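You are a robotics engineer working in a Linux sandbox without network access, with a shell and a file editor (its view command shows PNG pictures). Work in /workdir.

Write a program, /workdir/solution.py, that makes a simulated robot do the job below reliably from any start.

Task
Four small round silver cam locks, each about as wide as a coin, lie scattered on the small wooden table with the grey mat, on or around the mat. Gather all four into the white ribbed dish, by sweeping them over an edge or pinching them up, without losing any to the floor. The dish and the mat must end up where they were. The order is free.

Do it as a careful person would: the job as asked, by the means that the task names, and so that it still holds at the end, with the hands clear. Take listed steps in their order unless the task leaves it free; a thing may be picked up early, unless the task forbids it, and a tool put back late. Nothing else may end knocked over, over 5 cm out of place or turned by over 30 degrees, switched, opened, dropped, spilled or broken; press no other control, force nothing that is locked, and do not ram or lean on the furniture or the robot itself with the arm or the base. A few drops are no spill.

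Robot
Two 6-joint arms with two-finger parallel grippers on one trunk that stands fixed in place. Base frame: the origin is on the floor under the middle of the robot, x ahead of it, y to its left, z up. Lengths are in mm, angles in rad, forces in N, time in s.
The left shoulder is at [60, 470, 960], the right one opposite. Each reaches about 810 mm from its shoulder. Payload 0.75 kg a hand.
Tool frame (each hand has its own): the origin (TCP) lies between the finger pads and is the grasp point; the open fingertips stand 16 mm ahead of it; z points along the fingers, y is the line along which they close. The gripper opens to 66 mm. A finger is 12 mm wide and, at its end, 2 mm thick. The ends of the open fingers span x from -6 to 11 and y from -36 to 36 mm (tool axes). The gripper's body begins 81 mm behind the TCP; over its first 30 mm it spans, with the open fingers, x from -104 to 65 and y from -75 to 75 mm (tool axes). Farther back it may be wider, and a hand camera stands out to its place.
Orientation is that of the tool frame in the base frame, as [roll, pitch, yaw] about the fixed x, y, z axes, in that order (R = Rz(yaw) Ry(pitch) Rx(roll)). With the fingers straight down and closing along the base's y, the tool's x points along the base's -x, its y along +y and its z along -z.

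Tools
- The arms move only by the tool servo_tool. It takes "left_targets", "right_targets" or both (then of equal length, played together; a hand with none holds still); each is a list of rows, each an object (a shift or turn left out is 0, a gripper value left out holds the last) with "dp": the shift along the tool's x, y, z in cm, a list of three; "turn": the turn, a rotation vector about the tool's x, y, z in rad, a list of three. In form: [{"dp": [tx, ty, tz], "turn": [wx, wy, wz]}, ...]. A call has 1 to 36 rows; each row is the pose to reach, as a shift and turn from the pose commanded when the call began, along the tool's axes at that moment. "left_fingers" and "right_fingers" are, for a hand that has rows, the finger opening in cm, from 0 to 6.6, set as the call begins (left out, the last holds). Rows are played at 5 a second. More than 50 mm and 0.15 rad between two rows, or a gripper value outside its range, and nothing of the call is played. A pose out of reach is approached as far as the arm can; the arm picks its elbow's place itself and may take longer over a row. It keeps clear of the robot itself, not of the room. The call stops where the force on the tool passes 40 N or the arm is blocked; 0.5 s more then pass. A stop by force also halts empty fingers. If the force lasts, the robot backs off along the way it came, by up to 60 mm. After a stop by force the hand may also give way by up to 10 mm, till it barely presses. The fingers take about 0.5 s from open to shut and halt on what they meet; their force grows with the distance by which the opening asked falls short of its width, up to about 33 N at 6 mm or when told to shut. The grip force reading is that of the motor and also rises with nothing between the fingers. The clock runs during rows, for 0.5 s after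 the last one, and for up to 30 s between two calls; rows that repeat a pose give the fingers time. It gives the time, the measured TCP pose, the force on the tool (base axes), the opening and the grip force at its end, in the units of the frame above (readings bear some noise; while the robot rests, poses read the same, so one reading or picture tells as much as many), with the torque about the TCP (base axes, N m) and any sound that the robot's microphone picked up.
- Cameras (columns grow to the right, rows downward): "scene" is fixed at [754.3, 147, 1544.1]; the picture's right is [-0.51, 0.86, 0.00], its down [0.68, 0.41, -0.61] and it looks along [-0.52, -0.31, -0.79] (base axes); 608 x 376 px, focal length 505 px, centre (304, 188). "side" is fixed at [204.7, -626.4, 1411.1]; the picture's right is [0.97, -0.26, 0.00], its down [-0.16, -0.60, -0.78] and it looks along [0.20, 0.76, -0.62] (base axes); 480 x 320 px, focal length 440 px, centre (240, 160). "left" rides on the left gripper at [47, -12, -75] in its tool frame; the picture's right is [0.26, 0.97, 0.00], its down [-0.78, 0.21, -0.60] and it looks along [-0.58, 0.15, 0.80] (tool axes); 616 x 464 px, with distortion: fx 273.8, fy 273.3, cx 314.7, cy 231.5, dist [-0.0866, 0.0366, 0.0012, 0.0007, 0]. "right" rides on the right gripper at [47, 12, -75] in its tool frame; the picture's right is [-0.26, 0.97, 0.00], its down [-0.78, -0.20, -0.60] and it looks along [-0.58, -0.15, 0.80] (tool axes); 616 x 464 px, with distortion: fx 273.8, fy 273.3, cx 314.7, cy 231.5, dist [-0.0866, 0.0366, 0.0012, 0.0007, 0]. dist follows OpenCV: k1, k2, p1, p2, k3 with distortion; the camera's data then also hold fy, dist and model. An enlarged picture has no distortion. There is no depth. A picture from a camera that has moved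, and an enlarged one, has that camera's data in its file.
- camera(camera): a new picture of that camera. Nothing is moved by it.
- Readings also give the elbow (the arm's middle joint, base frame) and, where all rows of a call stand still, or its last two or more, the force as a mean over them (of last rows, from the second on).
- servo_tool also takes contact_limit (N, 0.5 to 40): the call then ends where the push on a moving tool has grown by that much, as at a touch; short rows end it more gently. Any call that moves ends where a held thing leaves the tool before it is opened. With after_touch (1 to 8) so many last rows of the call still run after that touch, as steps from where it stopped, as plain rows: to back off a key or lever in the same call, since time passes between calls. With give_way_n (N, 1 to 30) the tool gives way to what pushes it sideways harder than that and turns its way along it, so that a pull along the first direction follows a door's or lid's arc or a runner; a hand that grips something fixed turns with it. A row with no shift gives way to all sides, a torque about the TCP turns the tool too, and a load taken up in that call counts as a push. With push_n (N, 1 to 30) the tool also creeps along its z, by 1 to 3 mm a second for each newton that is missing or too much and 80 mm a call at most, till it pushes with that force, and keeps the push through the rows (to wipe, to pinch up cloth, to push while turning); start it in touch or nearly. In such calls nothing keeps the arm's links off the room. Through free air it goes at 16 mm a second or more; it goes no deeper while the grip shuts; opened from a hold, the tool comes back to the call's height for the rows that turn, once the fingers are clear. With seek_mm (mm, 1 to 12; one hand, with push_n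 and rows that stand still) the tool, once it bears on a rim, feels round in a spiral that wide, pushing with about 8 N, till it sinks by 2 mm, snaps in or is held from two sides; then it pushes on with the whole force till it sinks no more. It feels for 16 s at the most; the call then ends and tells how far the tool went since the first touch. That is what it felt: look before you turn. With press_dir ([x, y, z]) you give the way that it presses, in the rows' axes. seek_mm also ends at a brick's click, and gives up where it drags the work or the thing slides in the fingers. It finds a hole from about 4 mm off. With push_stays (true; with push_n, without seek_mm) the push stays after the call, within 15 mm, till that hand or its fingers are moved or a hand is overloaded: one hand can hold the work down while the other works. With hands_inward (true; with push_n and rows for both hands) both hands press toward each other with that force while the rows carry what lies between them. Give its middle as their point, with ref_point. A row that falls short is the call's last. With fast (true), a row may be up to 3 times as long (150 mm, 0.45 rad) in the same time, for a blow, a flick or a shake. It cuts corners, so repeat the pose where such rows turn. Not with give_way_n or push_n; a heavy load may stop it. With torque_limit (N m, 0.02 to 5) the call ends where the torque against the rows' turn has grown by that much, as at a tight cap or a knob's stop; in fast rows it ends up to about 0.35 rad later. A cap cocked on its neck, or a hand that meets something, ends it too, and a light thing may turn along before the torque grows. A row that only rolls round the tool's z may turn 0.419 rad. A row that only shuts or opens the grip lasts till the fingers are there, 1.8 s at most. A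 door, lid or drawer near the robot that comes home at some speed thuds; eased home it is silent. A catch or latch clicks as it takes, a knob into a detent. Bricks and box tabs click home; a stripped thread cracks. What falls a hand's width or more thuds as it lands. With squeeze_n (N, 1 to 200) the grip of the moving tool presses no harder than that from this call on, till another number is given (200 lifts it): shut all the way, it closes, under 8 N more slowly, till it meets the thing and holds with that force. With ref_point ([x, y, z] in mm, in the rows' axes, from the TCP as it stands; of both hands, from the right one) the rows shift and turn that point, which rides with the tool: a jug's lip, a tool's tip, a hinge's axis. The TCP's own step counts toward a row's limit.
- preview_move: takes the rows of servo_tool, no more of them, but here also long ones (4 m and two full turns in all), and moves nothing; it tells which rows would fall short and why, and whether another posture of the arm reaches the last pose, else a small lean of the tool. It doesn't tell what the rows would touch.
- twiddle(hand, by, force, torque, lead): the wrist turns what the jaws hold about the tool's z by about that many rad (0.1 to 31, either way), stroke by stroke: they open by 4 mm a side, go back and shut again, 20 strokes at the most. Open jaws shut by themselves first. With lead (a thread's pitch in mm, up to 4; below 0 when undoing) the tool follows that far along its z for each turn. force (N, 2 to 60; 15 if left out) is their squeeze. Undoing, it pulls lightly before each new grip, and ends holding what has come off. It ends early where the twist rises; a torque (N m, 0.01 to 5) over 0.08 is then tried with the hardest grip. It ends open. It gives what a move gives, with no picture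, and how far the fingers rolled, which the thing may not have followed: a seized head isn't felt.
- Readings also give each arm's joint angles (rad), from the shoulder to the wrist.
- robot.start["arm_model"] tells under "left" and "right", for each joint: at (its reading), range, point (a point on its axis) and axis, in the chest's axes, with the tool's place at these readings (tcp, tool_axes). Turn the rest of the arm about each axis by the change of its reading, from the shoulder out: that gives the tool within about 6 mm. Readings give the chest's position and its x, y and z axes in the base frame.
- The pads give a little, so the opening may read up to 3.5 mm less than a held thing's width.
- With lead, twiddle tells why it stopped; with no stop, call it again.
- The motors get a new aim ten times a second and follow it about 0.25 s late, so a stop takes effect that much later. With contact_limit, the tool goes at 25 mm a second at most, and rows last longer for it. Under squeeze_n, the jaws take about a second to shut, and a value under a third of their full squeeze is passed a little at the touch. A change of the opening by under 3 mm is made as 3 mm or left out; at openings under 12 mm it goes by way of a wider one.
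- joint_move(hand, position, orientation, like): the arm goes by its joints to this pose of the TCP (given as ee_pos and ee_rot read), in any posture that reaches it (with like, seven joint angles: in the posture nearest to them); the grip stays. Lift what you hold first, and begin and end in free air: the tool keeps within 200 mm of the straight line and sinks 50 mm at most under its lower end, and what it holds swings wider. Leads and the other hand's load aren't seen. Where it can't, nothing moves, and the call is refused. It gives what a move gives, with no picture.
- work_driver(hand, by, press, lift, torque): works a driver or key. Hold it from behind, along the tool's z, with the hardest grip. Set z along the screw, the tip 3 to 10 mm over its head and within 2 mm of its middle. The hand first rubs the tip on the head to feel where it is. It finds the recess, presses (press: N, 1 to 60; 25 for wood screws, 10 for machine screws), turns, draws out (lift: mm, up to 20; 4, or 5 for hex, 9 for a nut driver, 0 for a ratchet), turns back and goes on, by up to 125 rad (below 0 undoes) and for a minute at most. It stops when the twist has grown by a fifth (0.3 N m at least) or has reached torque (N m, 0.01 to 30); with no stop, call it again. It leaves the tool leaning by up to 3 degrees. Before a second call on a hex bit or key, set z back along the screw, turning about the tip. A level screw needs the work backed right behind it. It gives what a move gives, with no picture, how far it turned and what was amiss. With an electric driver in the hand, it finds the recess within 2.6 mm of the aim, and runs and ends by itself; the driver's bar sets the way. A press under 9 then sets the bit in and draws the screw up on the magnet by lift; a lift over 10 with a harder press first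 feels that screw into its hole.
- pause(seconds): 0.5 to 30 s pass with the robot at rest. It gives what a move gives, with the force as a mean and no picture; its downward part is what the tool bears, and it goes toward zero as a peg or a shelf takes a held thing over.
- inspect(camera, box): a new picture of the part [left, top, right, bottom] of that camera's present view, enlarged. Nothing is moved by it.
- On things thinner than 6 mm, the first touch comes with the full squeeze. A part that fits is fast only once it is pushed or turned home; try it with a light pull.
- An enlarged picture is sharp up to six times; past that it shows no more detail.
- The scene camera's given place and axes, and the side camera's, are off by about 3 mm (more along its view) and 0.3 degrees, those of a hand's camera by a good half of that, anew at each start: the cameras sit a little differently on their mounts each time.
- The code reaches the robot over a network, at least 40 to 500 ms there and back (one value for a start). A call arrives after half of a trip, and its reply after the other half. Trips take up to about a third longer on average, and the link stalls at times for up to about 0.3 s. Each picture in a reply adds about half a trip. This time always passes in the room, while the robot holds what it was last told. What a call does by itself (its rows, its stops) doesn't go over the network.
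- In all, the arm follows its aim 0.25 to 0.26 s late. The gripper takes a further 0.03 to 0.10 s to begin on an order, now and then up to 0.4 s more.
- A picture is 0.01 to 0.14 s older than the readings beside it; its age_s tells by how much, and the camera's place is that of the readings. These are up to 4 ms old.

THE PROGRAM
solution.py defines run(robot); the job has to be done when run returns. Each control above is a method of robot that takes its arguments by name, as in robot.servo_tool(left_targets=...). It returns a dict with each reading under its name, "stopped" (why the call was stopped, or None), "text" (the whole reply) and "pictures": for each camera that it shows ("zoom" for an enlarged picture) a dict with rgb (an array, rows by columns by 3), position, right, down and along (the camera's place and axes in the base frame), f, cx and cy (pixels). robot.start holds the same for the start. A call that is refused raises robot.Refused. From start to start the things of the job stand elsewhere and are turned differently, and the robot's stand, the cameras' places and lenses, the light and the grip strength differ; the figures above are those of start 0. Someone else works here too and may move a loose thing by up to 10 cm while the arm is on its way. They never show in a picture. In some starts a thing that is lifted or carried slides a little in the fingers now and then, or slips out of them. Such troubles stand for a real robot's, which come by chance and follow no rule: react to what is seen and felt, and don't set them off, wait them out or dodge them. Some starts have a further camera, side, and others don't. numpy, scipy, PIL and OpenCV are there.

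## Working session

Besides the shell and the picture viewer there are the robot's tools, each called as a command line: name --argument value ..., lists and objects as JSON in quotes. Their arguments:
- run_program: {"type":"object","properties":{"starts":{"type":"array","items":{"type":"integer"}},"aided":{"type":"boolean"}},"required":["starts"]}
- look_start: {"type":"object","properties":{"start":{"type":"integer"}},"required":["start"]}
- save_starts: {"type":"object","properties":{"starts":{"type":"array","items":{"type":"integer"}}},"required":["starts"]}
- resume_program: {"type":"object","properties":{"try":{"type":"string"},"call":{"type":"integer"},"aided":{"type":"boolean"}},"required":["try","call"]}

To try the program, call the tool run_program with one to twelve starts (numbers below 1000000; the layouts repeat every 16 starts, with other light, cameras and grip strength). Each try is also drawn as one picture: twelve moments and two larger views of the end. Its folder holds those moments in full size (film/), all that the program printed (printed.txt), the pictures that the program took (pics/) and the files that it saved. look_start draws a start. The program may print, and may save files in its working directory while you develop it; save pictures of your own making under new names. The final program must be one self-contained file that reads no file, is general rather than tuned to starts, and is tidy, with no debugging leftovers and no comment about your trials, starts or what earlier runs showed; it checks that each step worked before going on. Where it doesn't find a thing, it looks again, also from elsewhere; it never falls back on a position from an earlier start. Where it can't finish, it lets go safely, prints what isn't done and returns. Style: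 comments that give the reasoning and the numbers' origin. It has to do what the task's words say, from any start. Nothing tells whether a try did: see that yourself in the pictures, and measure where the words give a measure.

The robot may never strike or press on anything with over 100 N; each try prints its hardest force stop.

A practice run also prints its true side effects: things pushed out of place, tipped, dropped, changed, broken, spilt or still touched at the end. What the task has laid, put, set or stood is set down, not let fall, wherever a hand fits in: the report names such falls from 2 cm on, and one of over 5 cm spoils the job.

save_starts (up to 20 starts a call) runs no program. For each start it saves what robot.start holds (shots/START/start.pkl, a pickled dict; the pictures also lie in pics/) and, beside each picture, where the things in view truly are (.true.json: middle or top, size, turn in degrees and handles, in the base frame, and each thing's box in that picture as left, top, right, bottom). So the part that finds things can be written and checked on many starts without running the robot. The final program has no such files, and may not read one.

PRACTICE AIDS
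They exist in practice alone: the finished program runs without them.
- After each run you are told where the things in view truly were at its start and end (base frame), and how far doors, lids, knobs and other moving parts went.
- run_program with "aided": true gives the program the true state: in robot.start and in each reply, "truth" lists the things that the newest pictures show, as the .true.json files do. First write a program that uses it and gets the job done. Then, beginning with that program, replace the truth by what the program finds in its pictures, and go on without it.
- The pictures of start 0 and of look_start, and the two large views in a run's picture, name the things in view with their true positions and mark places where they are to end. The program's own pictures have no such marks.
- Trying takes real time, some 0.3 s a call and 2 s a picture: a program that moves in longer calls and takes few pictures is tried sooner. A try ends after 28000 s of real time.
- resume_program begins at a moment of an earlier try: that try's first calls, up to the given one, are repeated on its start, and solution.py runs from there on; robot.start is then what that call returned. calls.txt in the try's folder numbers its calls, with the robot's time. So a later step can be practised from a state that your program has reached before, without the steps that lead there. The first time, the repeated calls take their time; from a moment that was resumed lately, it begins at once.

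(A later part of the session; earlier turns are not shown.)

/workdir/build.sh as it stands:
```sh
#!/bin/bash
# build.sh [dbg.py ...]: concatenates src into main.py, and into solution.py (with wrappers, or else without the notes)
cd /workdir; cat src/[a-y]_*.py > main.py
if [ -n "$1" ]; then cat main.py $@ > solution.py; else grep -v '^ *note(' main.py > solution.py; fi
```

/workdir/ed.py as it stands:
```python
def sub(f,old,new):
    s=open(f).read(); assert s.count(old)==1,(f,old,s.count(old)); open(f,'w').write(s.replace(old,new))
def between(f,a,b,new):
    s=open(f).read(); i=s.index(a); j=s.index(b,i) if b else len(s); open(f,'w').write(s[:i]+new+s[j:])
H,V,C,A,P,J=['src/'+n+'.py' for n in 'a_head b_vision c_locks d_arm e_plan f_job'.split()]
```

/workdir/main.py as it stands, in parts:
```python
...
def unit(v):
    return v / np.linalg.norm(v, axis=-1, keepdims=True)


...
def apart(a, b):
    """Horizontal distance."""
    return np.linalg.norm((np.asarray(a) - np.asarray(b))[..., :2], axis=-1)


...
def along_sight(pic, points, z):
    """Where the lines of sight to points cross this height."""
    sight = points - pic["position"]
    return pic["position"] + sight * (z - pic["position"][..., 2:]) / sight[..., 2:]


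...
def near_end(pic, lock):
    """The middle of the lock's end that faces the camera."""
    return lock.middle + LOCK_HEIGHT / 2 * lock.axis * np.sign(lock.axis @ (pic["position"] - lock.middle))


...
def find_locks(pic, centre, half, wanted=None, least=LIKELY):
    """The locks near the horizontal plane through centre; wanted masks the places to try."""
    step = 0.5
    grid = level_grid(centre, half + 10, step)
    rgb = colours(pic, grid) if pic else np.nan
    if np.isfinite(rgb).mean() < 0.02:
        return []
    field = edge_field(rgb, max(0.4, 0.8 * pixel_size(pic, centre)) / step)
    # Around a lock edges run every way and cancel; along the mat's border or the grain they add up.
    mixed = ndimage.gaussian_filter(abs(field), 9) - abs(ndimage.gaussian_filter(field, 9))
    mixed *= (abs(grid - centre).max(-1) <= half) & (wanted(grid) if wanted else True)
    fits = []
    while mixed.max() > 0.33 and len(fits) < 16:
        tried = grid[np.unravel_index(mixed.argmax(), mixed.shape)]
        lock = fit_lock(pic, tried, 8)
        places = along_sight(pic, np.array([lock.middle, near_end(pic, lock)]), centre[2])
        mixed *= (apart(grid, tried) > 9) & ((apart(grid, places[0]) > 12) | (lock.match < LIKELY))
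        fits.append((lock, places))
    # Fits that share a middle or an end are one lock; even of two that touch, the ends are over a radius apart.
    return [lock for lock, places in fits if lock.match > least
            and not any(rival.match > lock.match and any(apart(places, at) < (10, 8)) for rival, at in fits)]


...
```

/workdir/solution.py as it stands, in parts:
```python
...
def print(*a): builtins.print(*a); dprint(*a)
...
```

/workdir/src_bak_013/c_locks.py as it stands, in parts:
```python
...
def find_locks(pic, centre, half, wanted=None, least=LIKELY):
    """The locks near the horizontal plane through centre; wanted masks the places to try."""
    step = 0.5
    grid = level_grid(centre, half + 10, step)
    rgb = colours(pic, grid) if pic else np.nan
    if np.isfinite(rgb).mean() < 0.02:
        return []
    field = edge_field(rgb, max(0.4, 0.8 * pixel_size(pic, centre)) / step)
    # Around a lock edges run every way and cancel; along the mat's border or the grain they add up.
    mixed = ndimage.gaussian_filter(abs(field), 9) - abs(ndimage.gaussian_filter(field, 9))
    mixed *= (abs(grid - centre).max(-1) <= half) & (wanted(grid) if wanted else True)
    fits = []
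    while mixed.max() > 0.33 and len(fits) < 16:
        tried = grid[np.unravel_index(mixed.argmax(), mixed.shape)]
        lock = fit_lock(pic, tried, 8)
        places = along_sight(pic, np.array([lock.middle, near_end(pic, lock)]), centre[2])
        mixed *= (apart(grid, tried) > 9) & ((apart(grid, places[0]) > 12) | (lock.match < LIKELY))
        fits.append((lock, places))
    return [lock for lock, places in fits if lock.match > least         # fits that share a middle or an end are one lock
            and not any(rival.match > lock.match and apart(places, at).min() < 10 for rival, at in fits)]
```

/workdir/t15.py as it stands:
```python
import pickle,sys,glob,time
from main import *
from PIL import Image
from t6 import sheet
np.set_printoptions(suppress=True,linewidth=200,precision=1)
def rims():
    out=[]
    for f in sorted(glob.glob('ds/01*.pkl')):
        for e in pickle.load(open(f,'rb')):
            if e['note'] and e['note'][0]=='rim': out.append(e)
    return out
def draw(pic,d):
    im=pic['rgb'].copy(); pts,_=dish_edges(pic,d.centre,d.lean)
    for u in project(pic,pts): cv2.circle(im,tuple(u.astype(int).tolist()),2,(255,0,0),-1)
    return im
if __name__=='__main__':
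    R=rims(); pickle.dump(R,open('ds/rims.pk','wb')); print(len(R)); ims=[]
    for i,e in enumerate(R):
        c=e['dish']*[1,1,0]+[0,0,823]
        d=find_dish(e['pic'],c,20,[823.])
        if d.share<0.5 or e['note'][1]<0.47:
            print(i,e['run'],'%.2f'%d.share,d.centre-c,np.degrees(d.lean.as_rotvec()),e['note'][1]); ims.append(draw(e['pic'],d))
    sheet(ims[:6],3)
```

```bash
cd /workdir; python3 - <<'EOF'
from ed import *
sub(C,'''    # Fits that share a middle or an end are one lock; even of two that touch, the ends are over a radius apart.
''','''    # Fits that share their middle or the end that shows are one lock.
''')
sub(C,'''any(apart(places, at) < (10, 8))''','''apart(places, at).min() < 10''')
sub(C,'''        places = along_sight(pic, np.array([lock.middle, near_end(pic, lock)]), centre[2])
''','''        end_shows = abs(lock.axis @ unit(pic["position"] - lock.middle)) > 0.3
        places = along_sight(pic, np.array([lock.middle, near_end(pic, lock) if end_shows else lock.middle]), centre[2])
''')
EOF
./build.sh dbg.py; (timeout 570 python3 t29.py 0 inside > o0.txt 2>&1 &  timeout 570 python3 t29.py 1 inside > o1.txt 2>&1; wait); cut -c1-170 o0.txt o1.txt | grep -v "start21[38] [0-9]* right"; awk 'length>120{print FILENAME": "FNR": "length}' main.py
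```

```text
inside 012_start200 96 scene false [array([ 17.9,  -3. , -29.7])] 3 2
inside 013_start214 253 scene false [array([ -2.5,  -8.3, -30.1])] 2 2
inside 013_start214 381 scene false [array([ -2.4,  -8.2, -30.1])] 2 2
inside 013_start214 589 scene false [array([ -3.9,  -7.9, -30.1])] 3 4
inside 017_start201 185 scene false [array([ -5.3, -11.7, -30. ])] 3 4
inside 017_start204 248 right false [] 3 4
{'n': 416, 'miss': 60, 'false': 7, 'hn': 0, 'hfalse': 0, 'hmiss': 0}
inside 010_start8 103 scene false [array([ -0.1, -18.7, -29.9])] 3 3
inside 011_start12 153 scene false [array([  4.5,  -5.3, -30. ])] 3 3
inside 013_start215 595 scene false [array([  9.6,   9.3, -29.9])] 4 4
inside 017_start202 346 scene false [array([ 10.2,  -1.3, -30. ])] 3 4
{'n': 429, 'miss': 50, 'false': 8, 'hn': 0, 'hfalse': 0, 'hmiss': 0}
main.py: 1028: 146
```

```bash
cd /workdir; ./build.sh; grep -n "note(\|open(\|pickle\|truth" solution.py; python3 -c "import solution; print(solution.run)"; md5sum solution.py; cp solution.py final_v1.py
```

```text
<function run at 0x7f02f0c400e0>
bc039595276e01a3e6172c7c999f31b5  solution.py
```

run_program --starts '[3001,3002,3003,3004,3005,3006,3007,3008]'

```text
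start 3001: the program ran to its end; ended at 261 s after 115 calls; force stops 0; side effects: none; picture: runs/019_start3001/film.png
truly, at the start (base frame, mm): cam lock middle [540.0, -75.0, 794.0], turned -90.0 degrees; ramekin middle [470.0, -195.0, 803.0], turned 0.0 degrees; cam lock middle [500.0, -15.0, 794.0], turned -90.0 degrees; cam lock middle [450.0, -75.0, 794.0], turned -90.0 degrees; cam lock middle [410.0, -15.0, 794.0], turned -90.0 degrees; heatproof iron mat middle [500.0, -35.0, 784.0], turned -90.0 degrees; lift platform middle [529.0, -105.0, 760.0], slid to -0.0 (shut 0.0, open 500.0)
truly, at the end (base frame, mm): cam lock middle [476.0, -207.0, 794.0], turned -98.0 degrees; ramekin middle [470.0, -195.0, 803.0], turned 0.0 degrees; cam lock middle [456.0, -207.0, 794.0], turned -91.0 degrees; cam lock middle [459.0, -186.0, 794.0], turned -123.0 degrees; cam lock middle [483.0, -185.0, 794.0], turned -105.0 degrees; heatproof iron mat middle [500.0, -35.0, 784.0], turned -90.0 degrees; lift platform middle [529.0, -105.0, 760.0], slid to -0.0 (shut 0.0, open 500.0)
truly, parts that move: lift platform slides from 0 (shut) to 500 (open) mm: -0 at the start, -0 to -0 on the way, -0 at the end; cabinet lift crank turns from 0 (shut) to 360 (open) degrees: -0 at the start, -0 to -0 on the way, -0 at the end
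All four cam locks are in the dish.

start 3002: the program ran to its end; ended at 248 s after 106 calls; force stops 0; side effects: none; picture: runs/019_start3002/film.png
truly, at the start (base frame, mm): cam lock middle [583.0, -20.0, 794.0], turned -90.0 degrees; ramekin middle [513.0, -140.0, 803.0], turned 0.0 degrees; cam lock middle [543.0, 40.0, 794.0], turned -90.0 degrees; cam lock middle [493.0, -20.0, 794.0], turned -90.0 degrees; cam lock middle [453.0, 40.0, 794.0], turned -90.0 degrees; heatproof iron mat middle [543.0, 20.0, 784.0], turned -90.0 degrees; lift platform middle [572.0, -50.0, 760.0], slid to -0.0 (shut 0.0, open 500.0)
truly, at the end (base frame, mm): cam lock middle [515.0, -139.0, 795.0], turned 4.0 degrees; ramekin middle [513.0, -140.0, 803.0], turned 0.0 degrees; cam lock middle [509.0, -157.0, 794.0], turned -129.0 degrees; cam lock middle [531.0, -136.0, 794.0], turned -125.0 degrees; cam lock middle [509.0, -123.0, 794.0], turned -68.0 degrees; heatproof iron mat middle [543.0, 20.0, 784.0], turned -90.0 degrees
truly, parts that move: lift platform slides from 0 (shut) to 500 (open) mm: -0 at the start, -0 to -0 on the way, -0 at the end; cabinet lift crank turns from 0 (shut) to 360 (open) degrees: -0 at the start, -0 to -0 on the way, -0 at the end
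All four cam locks are in the dish.

start 3003: the program ran to its end; ended at 229 s after 115 calls; force stops 0; side effects: none; picture: runs/019_start3003/film.png
truly, at the start (base frame, mm): cam lock middle [590.0, -48.0, 794.0], turned -90.0 degrees; ramekin middle [520.0, -168.0, 803.0], turned 0.0 degrees; cam lock middle [550.0, 12.0, 794.0], turned -90.0 degrees; cam lock middle [500.0, -48.0, 794.0], turned -90.0 degrees; cam lock middle [460.0, 12.0, 794.0], turned -90.0 degrees; heatproof iron mat middle [550.0, -8.0, 784.0], turned -90.0 degrees; lift platform middle [579.0, -78.0, 760.0], slid to -0.0 (shut 0.0, open 500.0)
truly, at the end (base frame, mm): cam lock middle [541.0, -175.0, 795.0], turned -137.0 degrees; ramekin middle [520.0, -168.0, 803.0], turned 0.0 degrees; cam lock middle [526.0, -184.0, 794.0], turned -127.0 degrees; cam lock middle [531.0, -159.0, 794.0], turned -101.0 degrees; cam lock middle [512.0, -162.0, 794.0], turned -101.0 degrees
truly, parts that move: lift platform slides from 0 (shut) to 500 (open) mm: -0 at the start, -0 to -0 on the way, -0 at the end; cabinet lift crank turns from 0 (shut) to 360 (open) degrees: -0 at the start, -0 to -0 on the way, -0 at the end
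All four cam locks are in the dish.

start 3004: the program ran to its end; ended at 227 s after 118 calls; force stops 0; side effects: none; picture: runs/019_start3004/film.png
truly, at the start (base frame, mm): cam lock middle [590.0, 21.0, 794.0], turned -90.0 degrees; ramekin middle [520.0, -99.0, 803.0], turned 0.0 degrees; cam lock middle [550.0, 81.0, 794.0], turned -90.0 degrees; cam lock middle [500.0, 21.0, 794.0], turned -90.0 degrees; cam lock middle [460.0, 81.0, 794.0], turned -90.0 degrees; heatproof iron mat middle [550.0, 61.0, 784.0], turned -90.0 degrees; lift platform middle [579.0, -9.0, 760.0], slid to -0.0 (shut 0.0, open 500.0)
truly, at the end (base frame, mm): cam lock middle [502.0, -90.0, 794.0], turned -48.0 degrees; ramekin middle [520.0, -99.0, 803.0], turned 0.0 degrees; cam lock middle [549.0, -96.0, 795.0], turned -49.0 degrees; cam lock middle [539.0, -79.0, 794.0], turned -78.0 degrees; cam lock middle [526.0, -108.0, 794.0], turned -133.0 degrees; heatproof iron mat middle [550.0, 61.0, 784.0], turned -90.0 degrees
truly, parts that move: lift platform slides from 0 (shut) to 500 (open) mm: -0 at the start, -0 to -0 on the way, -0 at the end; cabinet lift crank turns from 0 (shut) to 360 (open) degrees: -0 at the start, -0 to -0 on the way, -0 at the end
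All four cam locks are in the dish.

start 3005: the program ran to its end; ended at 247 s after 115 calls; force stops 0; side effects: none; picture: runs/019_start3005/film.png
truly, at the start (base frame, mm): cam lock middle [590.0, 24.0, 794.0], turned -90.0 degrees; ramekin middle [520.0, -96.0, 803.0], turned 0.0 degrees; cam lock middle [550.0, 84.0, 794.0], turned -90.0 degrees; cam lock middle [500.0, 24.0, 794.0], turned -90.0 degrees; cam lock middle [460.0, 84.0, 794.0], turned -90.0 degrees; heatproof iron mat middle [550.0, 64.0, 784.0], turned -90.0 degrees; lift platform middle [579.0, -6.0, 760.0], slid to -0.0 (shut 0.0, open 500.0)
truly, at the end (base frame, mm): cam lock middle [540.0, -87.0, 794.0], turned -78.0 degrees; ramekin middle [520.0, -95.0, 803.0], turned 0.0 degrees; cam lock middle [510.0, -97.0, 794.0], turned -117.0 degrees; cam lock middle [525.0, -78.0, 794.0], turned -70.0 degrees; cam lock middle [536.0, -105.0, 794.0], turned -118.0 degrees; heatproof iron mat middle [551.0, 64.0, 784.0], turned -90.0 degrees
truly, parts that move: lift platform slides from 0 (shut) to 500 (open) mm: -0 at the start, -0 to -0 on the way, -0 at the end; cabinet lift crank turns from 0 (shut) to 360 (open) degrees: -0 at the start, -0 to -0 on the way, -0 at the end
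All four cam locks are in the dish.

start 3006: the program ran to its end; ended at 228 s after 116 calls; force stops 0; side effects: none; picture: runs/019_start3006/film.png
truly, at the start (base frame, mm): cam lock middle [561.0, -70.0, 794.0], turned -90.0 degrees; ramekin middle [491.0, -190.0, 803.0], turned 0.0 degrees; cam lock middle [521.0, -10.0, 794.0], turned -90.0 degrees; cam lock middle [471.0, -70.0, 794.0], turned -90.0 degrees; cam lock middle [431.0, -10.0, 794.0], turned -90.0 degrees; heatproof iron mat middle [521.0, -30.0, 784.0], turned -90.0 degrees; lift platform middle [550.0, -100.0, 760.0], slid to -0.0 (shut 0.0, open 500.0)
truly, at the end (base frame, mm): cam lock middle [498.0, -208.0, 794.0], turned -74.0 degrees; ramekin middle [491.0, -190.0, 803.0], turned 0.0 degrees; cam lock middle [504.0, -168.0, 795.0], turned -34.0 degrees; cam lock middle [498.0, -190.0, 794.0], turned -97.0 degrees; cam lock middle [477.0, -192.0, 794.0], turned -132.0 degrees; heatproof iron mat middle [522.0, -30.0, 784.0], turned -90.0 degrees; lift platform middle [550.0, -100.0, 760.0], slid to -0.0 (shut 0.0, open 500.0)
truly, parts that move: lift platform slides from 0 (shut) to 500 (open) mm: -0 at the start, -0 to -0 on the way, -0 at the end; cabinet lift crank turns from 0 (shut) to 360 (open) degrees: -0 at the start, -0 to -0 on the way, -0 at the end
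All four cam locks are in the dish.

start 3007: the program ran to its end; ended at 230 s after 123 calls; force stops 0; side effects: none; picture: runs/019_start3007/film.png
truly, at the start (base frame, mm): cam lock middle [640.0, 112.0, 794.0], turned -90.0 degrees; ramekin middle [570.0, -8.0, 803.0], turned 0.0 degrees; cam lock middle [600.0, 172.0, 794.0], turned -90.0 degrees; cam lock middle [550.0, 112.0, 794.0], turned -90.0 degrees; cam lock middle [510.0, 172.0, 794.0], turned -90.0 degrees; lift platform middle [629.0, 82.0, 760.0], slid to -0.0 (shut 0.0, open 500.0); heatproof iron mat middle [600.0, 152.0, 784.0], turned -90.0 degrees
truly, at the end (base frame, mm): cam lock middle [586.0, -16.0, 794.0], turned -102.0 degrees; ramekin middle [570.0, -8.0, 803.0], turned 0.0 degrees; cam lock middle [585.0, -30.0, 796.0], turned 170.0 degrees; cam lock middle [564.0, -37.0, 795.0], turned 5.0 degrees; cam lock middle [569.0, -9.0, 794.0], turned -101.0 degrees; heatproof iron mat middle [600.0, 152.0, 784.0], turned -90.0 degrees
truly, parts that move: lift platform slides from 0 (shut) to 500 (open) mm: -0 at the start, -0 to -0 on the way, -0 at the end; cabinet lift crank turns from 0 (shut) to 360 (open) degrees: -0 at the start, -0 to -0 on the way, -0 at the end
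All four cam locks are in the dish.

start 3008: the program ran to its end; ended at 217 s after 113 calls; force stops 0; side effects: none; picture: runs/019_start3008/film.png
truly, at the start (base frame, mm): cam lock middle [548.0, -70.0, 794.0], turned -90.0 degrees; ramekin middle [478.0, -190.0, 803.0], turned 0.0 degrees; cam lock middle [508.0, -10.0, 794.0], turned -90.0 degrees; cam lock middle [458.0, -70.0, 794.0], turned -90.0 degrees; cam lock middle [418.0, -10.0, 794.0], turned -90.0 degrees; heatproof iron mat middle [508.0, -30.0, 784.0], turned -90.0 degrees; lift platform middle [537.0, -100.0, 760.0], slid to -0.0 (shut 0.0, open 500.0)
truly, at the end (base frame, mm): cam lock middle [489.0, -201.0, 794.0], turned -75.0 degrees; ramekin middle [477.0, -188.0, 803.0], turned 0.0 degrees; cam lock middle [465.0, -204.0, 794.0], turned -78.0 degrees; cam lock middle [494.0, -180.0, 794.0], turned -104.0 degrees; cam lock middle [468.0, -183.0, 794.0], turned -127.0 degrees; heatproof iron mat middle [509.0, -30.0, 784.0], turned -90.0 degrees; lift platform middle [537.0, -100.0, 760.0], slid to -0.0 (shut 0.0, open 500.0)
truly, parts that move: lift platform slides from 0 (shut) to 500 (open) mm: -0 at the start, -0 to -0 on the way, -0 at the end; cabinet lift crank turns from 0 (shut) to 360 (open) degrees: -0 at the start, -0 to -0 on the way, -0 at the end
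the lock is no longer in its place
All four cam locks are in the dish.
```

run_program --starts '[3009,3010,3011,3012,3013,3014,3015,3016]'

```text
start 3009: the program ran to its end; ended at 203 s after 117 calls; force stops 0; side effects: none; picture: runs/020_start3009/film.png
truly, at the start (base frame, mm): cam lock middle [590.0, -36.0, 794.0], turned -90.0 degrees; ramekin middle [520.0, -156.0, 803.0], turned 0.0 degrees; cam lock middle [550.0, 24.0, 794.0], turned -90.0 degrees; cam lock middle [500.0, -36.0, 794.0], turned -90.0 degrees; cam lock middle [460.0, 24.0, 794.0], turned -90.0 degrees; heatproof iron mat middle [550.0, 4.0, 784.0], turned -90.0 degrees; lift platform middle [579.0, -66.0, 760.0], slid to -0.0 (shut 0.0, open 500.0)
truly, at the end (base frame, mm): cam lock middle [545.0, -162.0, 794.0], turned -18.0 degrees; ramekin middle [520.0, -156.0, 803.0], turned 0.0 degrees; cam lock middle [520.0, -176.0, 794.0], turned -135.0 degrees; cam lock middle [533.0, -149.0, 794.0], turned -100.0 degrees; cam lock middle [511.0, -148.0, 794.0], turned -128.0 degrees
truly, parts that move: lift platform slides from 0 (shut) to 500 (open) mm: -0 at the start, -0 to -0 on the way, -0 at the end; cabinet lift crank turns from 0 (shut) to 360 (open) degrees: -0 at the start, -0 to -0 on the way, -0 at the end
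the lock is not where it was seen
All four cam locks are in the dish.

start 3010: the program ran to its end; ended at 255 s after 149 calls; force stops 0; side effects: none; picture: runs/020_start3010/film.png
truly, at the start (base frame, mm): cam lock middle [540.0, -66.0, 794.0], turned -90.0 degrees; ramekin middle [470.0, -186.0, 803.0], turned 0.0 degrees; cam lock middle [500.0, -6.0, 794.0], turned -90.0 degrees; cam lock middle [450.0, -66.0, 794.0], turned -90.0 degrees; cam lock middle [410.0, -6.0, 794.0], turned -90.0 degrees; heatproof iron mat middle [500.0, -26.0, 784.0], turned -90.0 degrees; lift platform middle [529.0, -96.0, 760.0], slid to -0.0 (shut 0.0, open 500.0)
truly, at the end (base frame, mm): cam lock middle [491.0, -189.0, 795.0], turned 90.0 degrees; ramekin middle [470.0, -186.0, 803.0], turned 0.0 degrees; cam lock middle [454.0, -170.0, 794.0], turned -120.0 degrees; cam lock middle [480.0, -177.0, 794.0], turned -99.0 degrees; cam lock middle [467.0, -199.0, 794.0], turned -106.0 degrees; heatproof iron mat middle [501.0, -26.0, 784.0], turned -90.0 degrees; lift platform middle [529.0, -96.0, 760.0], slid to -0.0 (shut 0.0, open 500.0)
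truly, parts that move: lift platform slides from 0 (shut) to 500 (open) mm: -0 at the start, -0 to -0 on the way, -0 at the end; cabinet lift crank turns from 0 (shut) to 360 (open) degrees: -0 at the start, -0 to -0 on the way, -0 at the end
the lock is no longer in its place
All four cam locks are in the dish.

start 3011: the program ran to its end; ended at 252 s after 125 calls; force stops 0; side effects: none; picture: runs/020_start3011/film.png
truly, at the start (base frame, mm): cam lock middle [590.0, 10.0, 794.0], turned -90.0 degrees; ramekin middle [520.0, -110.0, 803.0], turned 0.0 degrees; cam lock middle [550.0, 70.0, 794.0], turned -90.0 degrees; cam lock middle [500.0, 10.0, 794.0], turned -90.0 degrees; cam lock middle [460.0, 70.0, 794.0], turned -90.0 degrees; heatproof iron mat middle [550.0, 50.0, 784.0], turned -90.0 degrees; lift platform middle [579.0, -20.0, 760.0], slid to -0.0 (shut 0.0, open 500.0)
truly, at the end (base frame, mm): cam lock middle [508.0, -97.0, 794.0], turned -25.0 degrees; ramekin middle [520.0, -110.0, 803.0], turned 0.0 degrees; cam lock middle [506.0, -112.0, 794.0], turned -86.0 degrees; cam lock middle [539.0, -93.0, 794.0], turned -75.0 degrees; cam lock middle [533.0, -122.0, 794.0], turned -131.0 degrees; heatproof iron mat middle [550.0, 50.0, 784.0], turned -90.0 degrees
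truly, parts that move: lift platform slides from 0 (shut) to 500 (open) mm: -0 at the start, -0 to -0 on the way, -0 at the end; cabinet lift crank turns from 0 (shut) to 360 (open) degrees: -0 at the start, -0 to -0 on the way, -0 at the end
All four cam locks are in the dish.

start 3012: the program ran to its end; ended at 235 s after 118 calls; force stops 0; side effects: none; picture: runs/020_start3012/film.png
truly, at the start (base frame, mm): cam lock middle [559.0, -70.0, 794.0], turned -90.0 degrees; ramekin middle [489.0, -190.0, 803.0], turned 0.0 degrees; cam lock middle [519.0, -10.0, 794.0], turned -90.0 degrees; cam lock middle [469.0, -70.0, 794.0], turned -90.0 degrees; cam lock middle [429.0, -10.0, 794.0], turned -90.0 degrees; heatproof iron mat middle [519.0, -30.0, 784.0], turned -90.0 degrees; lift platform middle [548.0, -100.0, 760.0], slid to -0.0 (shut 0.0, open 500.0)
truly, at the end (base frame, mm): cam lock middle [501.0, -205.0, 794.0], turned -127.0 degrees; ramekin middle [489.0, -190.0, 803.0], turned 0.0 degrees; cam lock middle [496.0, -169.0, 795.0], turned -118.0 degrees; cam lock middle [507.0, -177.0, 794.0], turned -100.0 degrees; cam lock middle [481.0, -192.0, 794.0], turned -103.0 degrees; heatproof iron mat middle [520.0, -31.0, 784.0], turned -90.0 degrees; lift platform middle [548.0, -100.0, 760.0], slid to -0.0 (shut 0.0, open 500.0)
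truly, parts that move: lift platform slides from 0 (shut) to 500 (open) mm: -0 at the start, -0 to -0 on the way, -0 at the end; cabinet lift crank turns from 0 (shut) to 360 (open) degrees: -0 at the start, -0 to -0 on the way, -0 at the end
All four cam locks are in the dish.

start 3013: the program ran to its end; ended at 536 s after 224 calls; force stops 0; side effects: none; picture: runs/020_start3013/film.png
truly, at the start (base frame, mm): cam lock middle [640.0, 109.0, 794.0], turned -90.0 degrees; ramekin middle [570.0, -11.0, 803.0], turned 0.0 degrees; cam lock middle [600.0, 169.0, 794.0], turned -90.0 degrees; cam lock middle [550.0, 109.0, 794.0], turned -90.0 degrees; cam lock middle [510.0, 169.0, 794.0], turned -90.0 degrees; heatproof iron mat middle [600.0, 149.0, 784.0], turned -90.0 degrees; lift platform middle [629.0, 79.0, 760.0], slid to -0.0 (shut 0.0, open 500.0)
truly, at the end (base frame, mm): cam lock middle [572.0, -33.0, 794.0], turned 3.0 degrees; ramekin middle [571.0, -9.0, 803.0], turned -1.0 degrees; cam lock middle [554.0, -25.0, 794.0], turned 39.0 degrees; cam lock middle [597.0, -24.0, 796.0], turned -116.0 degrees; cam lock middle [589.0, 5.0, 796.0], turned -121.0 degrees; heatproof iron mat middle [603.0, 152.0, 784.0], turned -89.0 degrees
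truly, parts that move: lift platform slides from 0 (shut) to 500 (open) mm: -0 at the start, -0 to -0 on the way, -0 at the end; cabinet lift crank turns from 0 (shut) to 360 (open) degrees: -0 at the start, -0 to -0 on the way, -0 at the end
the fingers didn't close on one lock
the lock is no longer in its place
the fingers didn't close on one lock
the fingers didn't close on one lock
All four cam locks are in the dish.

start 3014: the program ran to its end; ended at 360 s after 188 calls; force stops 0; side effects: none; picture: runs/020_start3014/film.png
truly, at the start (base frame, mm): cam lock middle [578.0, -20.0, 794.0], turned -90.0 degrees; ramekin middle [508.0, -140.0, 803.0], turned 0.0 degrees; cam lock middle [538.0, 40.0, 794.0], turned -90.0 degrees; cam lock middle [488.0, -20.0, 794.0], turned -90.0 degrees; cam lock middle [448.0, 40.0, 794.0], turned -90.0 degrees; heatproof iron mat middle [538.0, 20.0, 784.0], turned -90.0 degrees; lift platform middle [567.0, -50.0, 760.0], slid to -0.0 (shut 0.0, open 500.0)
truly, at the end (base frame, mm): cam lock middle [536.0, -158.0, 795.0], turned -65.0 degrees; ramekin middle [511.0, -145.0, 803.0], turned 0.0 degrees; cam lock middle [500.0, -136.0, 794.0], turned -76.0 degrees; cam lock middle [528.0, -134.0, 794.0], turned -70.0 degrees; cam lock middle [514.0, -159.0, 794.0], turned -132.0 degrees; heatproof iron mat middle [540.0, 27.0, 784.0], turned -91.0 degrees
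truly, parts that move: lift platform slides from 0 (shut) to 500 (open) mm: -0 at the start, -0 to -0 on the way, -0 at the end; cabinet lift crank turns from 0 (shut) to 360 (open) degrees: -0 at the start, -0 to -0 on the way, -0 at the end
the fingers didn't close on one lock
the lock is no longer in its place
All four cam locks are in the dish.

start 3015: the program ran to its end; ended at 252 s after 144 calls; force stops 0; side effects: none; picture: runs/020_start3015/film.png
truly, at the start (base frame, mm): cam lock middle [610.0, -20.0, 794.0], turned -90.0 degrees; ramekin middle [540.0, -140.0, 803.0], turned 0.0 degrees; cam lock middle [570.0, 40.0, 794.0], turned -90.0 degrees; cam lock middle [520.0, -20.0, 794.0], turned -90.0 degrees; cam lock middle [480.0, 40.0, 794.0], turned -90.0 degrees; heatproof iron mat middle [570.0, 20.0, 784.0], turned -90.0 degrees; lift platform middle [599.0, -50.0, 760.0], slid to -0.0 (shut 0.0, open 500.0)
truly, at the end (base frame, mm): cam lock middle [533.0, -126.0, 794.0], turned -43.0 degrees; ramekin middle [540.0, -140.0, 803.0], turned 0.0 degrees; cam lock middle [557.0, -120.0, 794.0], turned 13.0 degrees; cam lock middle [554.0, -138.0, 794.0], turned -127.0 degrees; cam lock middle [531.0, -151.0, 794.0], turned -79.0 degrees
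truly, parts that move: lift platform slides from 0 (shut) to 500 (open) mm: -0 at the start, -0 to -0 on the way, -0 at the end; cabinet lift crank turns from 0 (shut) to 360 (open) degrees: -0 at the start, -0 to -0 on the way, -0 at the end
the lock is no longer in its place
the right arm stopped: stopped in row 7 (right hand): the held thing left the tool; the commanded pose is now the measured one
the right arm is stuck
All four cam locks are in the dish.

start 3016: the program ran to its end; ended at 253 s after 136 calls; force stops 0; side effects: none; picture: runs/020_start3016/film.png
truly, at the start (base frame, mm): cam lock middle [640.0, 105.0, 794.0], turned -90.0 degrees; ramekin middle [570.0, -15.0, 803.0], turned 0.0 degrees; cam lock middle [600.0, 165.0, 794.0], turned -90.0 degrees; cam lock middle [550.0, 105.0, 794.0], turned -90.0 degrees; cam lock middle [510.0, 165.0, 794.0], turned -90.0 degrees; heatproof iron mat middle [600.0, 145.0, 784.0], turned -90.0 degrees
truly, at the end (base frame, mm): cam lock middle [587.0, -30.0, 794.0], turned -100.0 degrees; ramekin middle [570.0, -15.0, 803.0], turned 0.0 degrees; cam lock middle [551.0, -36.0, 796.0], turned -8.0 degrees; cam lock middle [575.0, -17.0, 795.0], turned -113.0 degrees; cam lock middle [593.0, -16.0, 794.0], turned -34.0 degrees; heatproof iron mat middle [601.0, 145.0, 784.0], turned -90.0 degrees
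truly, parts that move: lift platform slides from 0 (shut) to 500 (open) mm: -0 at the start, -0 to -0 on the way, -0 at the end; cabinet lift crank turns from 0 (shut) to 360 (open) degrees: -0 at the start, -0 to -0 on the way, -0 at the end
All four cam locks are in the dish.
```

View /workdir/runs/019_start3003/film.png

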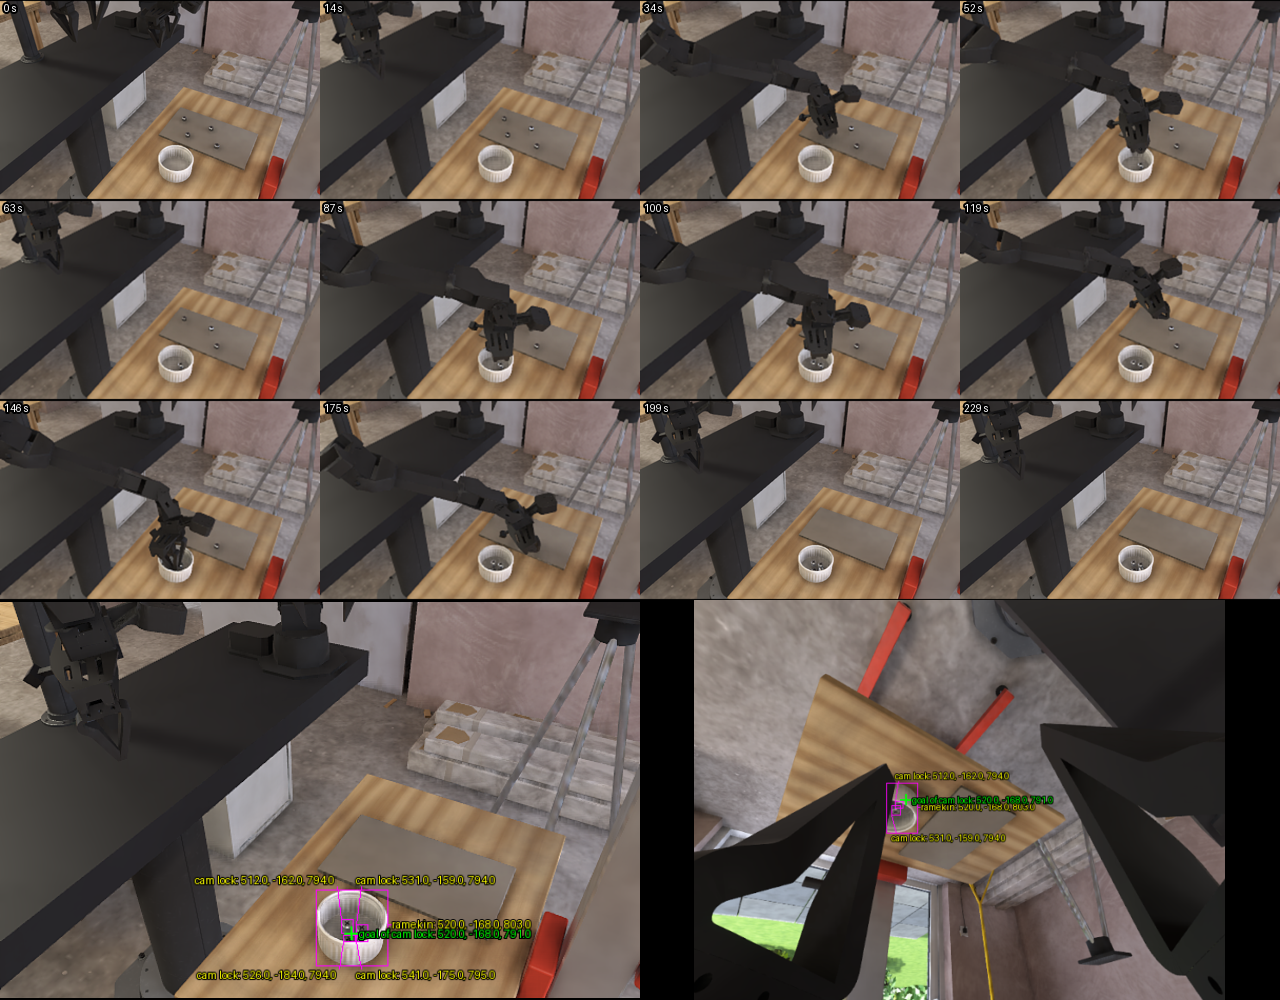

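```bash
cd /workdir; ls runs/020_start3013 runs/020_start3013/pics | head -30; ls runs/020_start3013/pics | wc -l; cp solution.py /tmp/clean.py; ./build.sh dbg.py
```

```text
runs/020_start3013:
calls.txt
film
film.png
pics
printed.txt
solution.py

runs/020_start3013/pics:
000_left.json
000_left.png
000_right.json
000_right.png
000_scene.json
000_scene.png
000_side.json
000_side.png
006_scene.json
006_scene.png
007_side.json
007_side.png
008_zoom.json
008_zoom.png
009_zoom.json
009_zoom.png
010_zoom.json
010_zoom.png
012_zoom.json
012_zoom.png
013_zoom.json
240
```

View /workdir/runs/020_start3013/film.png

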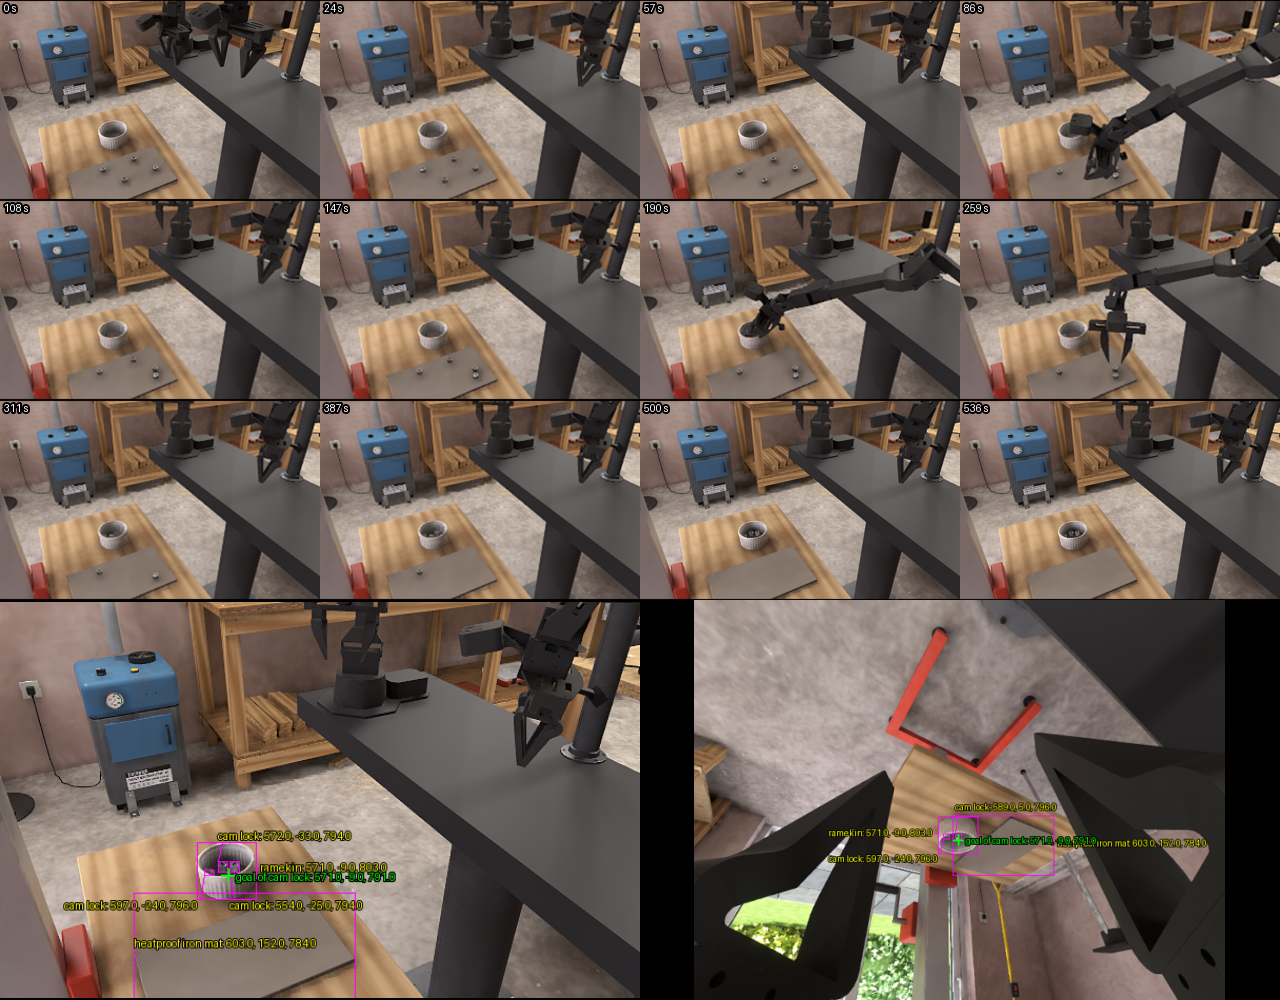

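run_program --starts '[3013,3014,3015]' --aided true

```text
start 3013: the program ran to its end; ended at 524 s after 249 calls; force stops 0; side effects: none; picture: runs/021_start3013/film.png
truly, at the start (base frame, mm): cam lock middle [640.0, 109.0, 794.0], turned -90.0 degrees; ramekin middle [570.0, -11.0, 803.0], turned 0.0 degrees; cam lock middle [600.0, 169.0, 794.0], turned -90.0 degrees; cam lock middle [550.0, 109.0, 794.0], turned -90.0 degrees; cam lock middle [510.0, 169.0, 794.0], turned -90.0 degrees; heatproof iron mat middle [600.0, 149.0, 784.0], turned -90.0 degrees; lift platform middle [629.0, 79.0, 760.0], slid to -0.0 (shut 0.0, open 500.0)
truly, at the end (base frame, mm): cam lock middle [563.0, -21.0, 796.0], turned -78.0 degrees; ramekin middle [570.0, -12.0, 803.0], turned 0.0 degrees; cam lock middle [574.0, -35.0, 794.0], turned -114.0 degrees; cam lock middle [587.0, -21.0, 794.0], turned 30.0 degrees; cam lock middle [571.0, 16.0, 795.0], turned 91.0 degrees; heatproof iron mat middle [600.0, 148.0, 784.0], turned -90.0 degrees
truly, parts that move: lift platform slides from 0 (shut) to 500 (open) mm: -0 at the start, -0 to -0 on the way, -0 at the end; cabinet lift crank turns from 0 (shut) to 360 (open) degrees: -0 at the start, -0 to -0 on the way, -0 at the end
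the left arm stopped: stopped in row 2 (left hand): the held thing left the tool; the commanded pose is now the measured one
the lock is no longer in its place
the left arm stopped: stopped in row 3 (left hand): the held thing left the tool; the commanded pose is now the measured one
the fingers didn't close on one lock
All four cam locks are in the dish.

start 3014: the program ran to its end; ended at 287 s after 158 calls; force stops 0; side effects: none; picture: runs/021_start3014/film.png
truly, at the start (base frame, mm): cam lock middle [578.0, -20.0, 794.0], turned -90.0 degrees; ramekin middle [508.0, -140.0, 803.0], turned 0.0 degrees; cam lock middle [538.0, 40.0, 794.0], turned -90.0 degrees; cam lock middle [488.0, -20.0, 794.0], turned -90.0 degrees; cam lock middle [448.0, 40.0, 794.0], turned -90.0 degrees; heatproof iron mat middle [538.0, 20.0, 784.0], turned -90.0 degrees; lift platform middle [567.0, -50.0, 760.0], slid to -0.0 (shut 0.0, open 500.0)
truly, at the end (base frame, mm): cam lock middle [526.0, -129.0, 795.0], turned -123.0 degrees; ramekin middle [514.0, -145.0, 803.0], turned -3.0 degrees; cam lock middle [514.0, -158.0, 794.0], turned -124.0 degrees; cam lock middle [507.0, -133.0, 794.0], turned -78.0 degrees; cam lock middle [538.0, -138.0, 794.0], turned -114.0 degrees; heatproof iron mat middle [538.0, 21.0, 784.0], turned -90.0 degrees
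truly, parts that move: lift platform slides from 0 (shut) to 500 (open) mm: -0 at the start, -0 to -0 on the way, -0 at the end; cabinet lift crank turns from 0 (shut) to 360 (open) degrees: -0 at the start, -0 to -0 on the way, -0 at the end
the lock is no longer in its place
All four cam locks are in the dish.

start 3015: the program ran to its end; ended at 181 s after 101 calls; force stops 0; side effects: none; picture: runs/021_start3015/film.png
truly, at the start (base frame, mm): cam lock middle [610.0, -20.0, 794.0], turned -90.0 degrees; ramekin middle [540.0, -140.0, 803.0], turned 0.0 degrees; cam lock middle [570.0, 40.0, 794.0], turned -90.0 degrees; cam lock middle [520.0, -20.0, 794.0], turned -90.0 degrees; cam lock middle [480.0, 40.0, 794.0], turned -90.0 degrees; heatproof iron mat middle [570.0, 20.0, 784.0], turned -90.0 degrees; lift platform middle [599.0, -50.0, 760.0], slid to -0.0 (shut 0.0, open 500.0)
truly, at the end (base frame, mm): cam lock middle [559.0, -145.0, 794.0], turned -108.0 degrees; ramekin middle [540.0, -140.0, 803.0], turned 0.0 degrees; cam lock middle [543.0, -153.0, 794.0], turned -134.0 degrees; cam lock middle [552.0, -129.0, 794.0], turned -102.0 degrees; cam lock middle [530.0, -132.0, 794.0], turned -124.0 degrees
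truly, parts that move: lift platform slides from 0 (shut) to 500 (open) mm: -0 at the start, -0 to -0 on the way, -0 at the end; cabinet lift crank turns from 0 (shut) to 360 (open) degrees: -0 at the start, -0 to -0 on the way, -0 at the end
All four cam locks are in the dish.
```

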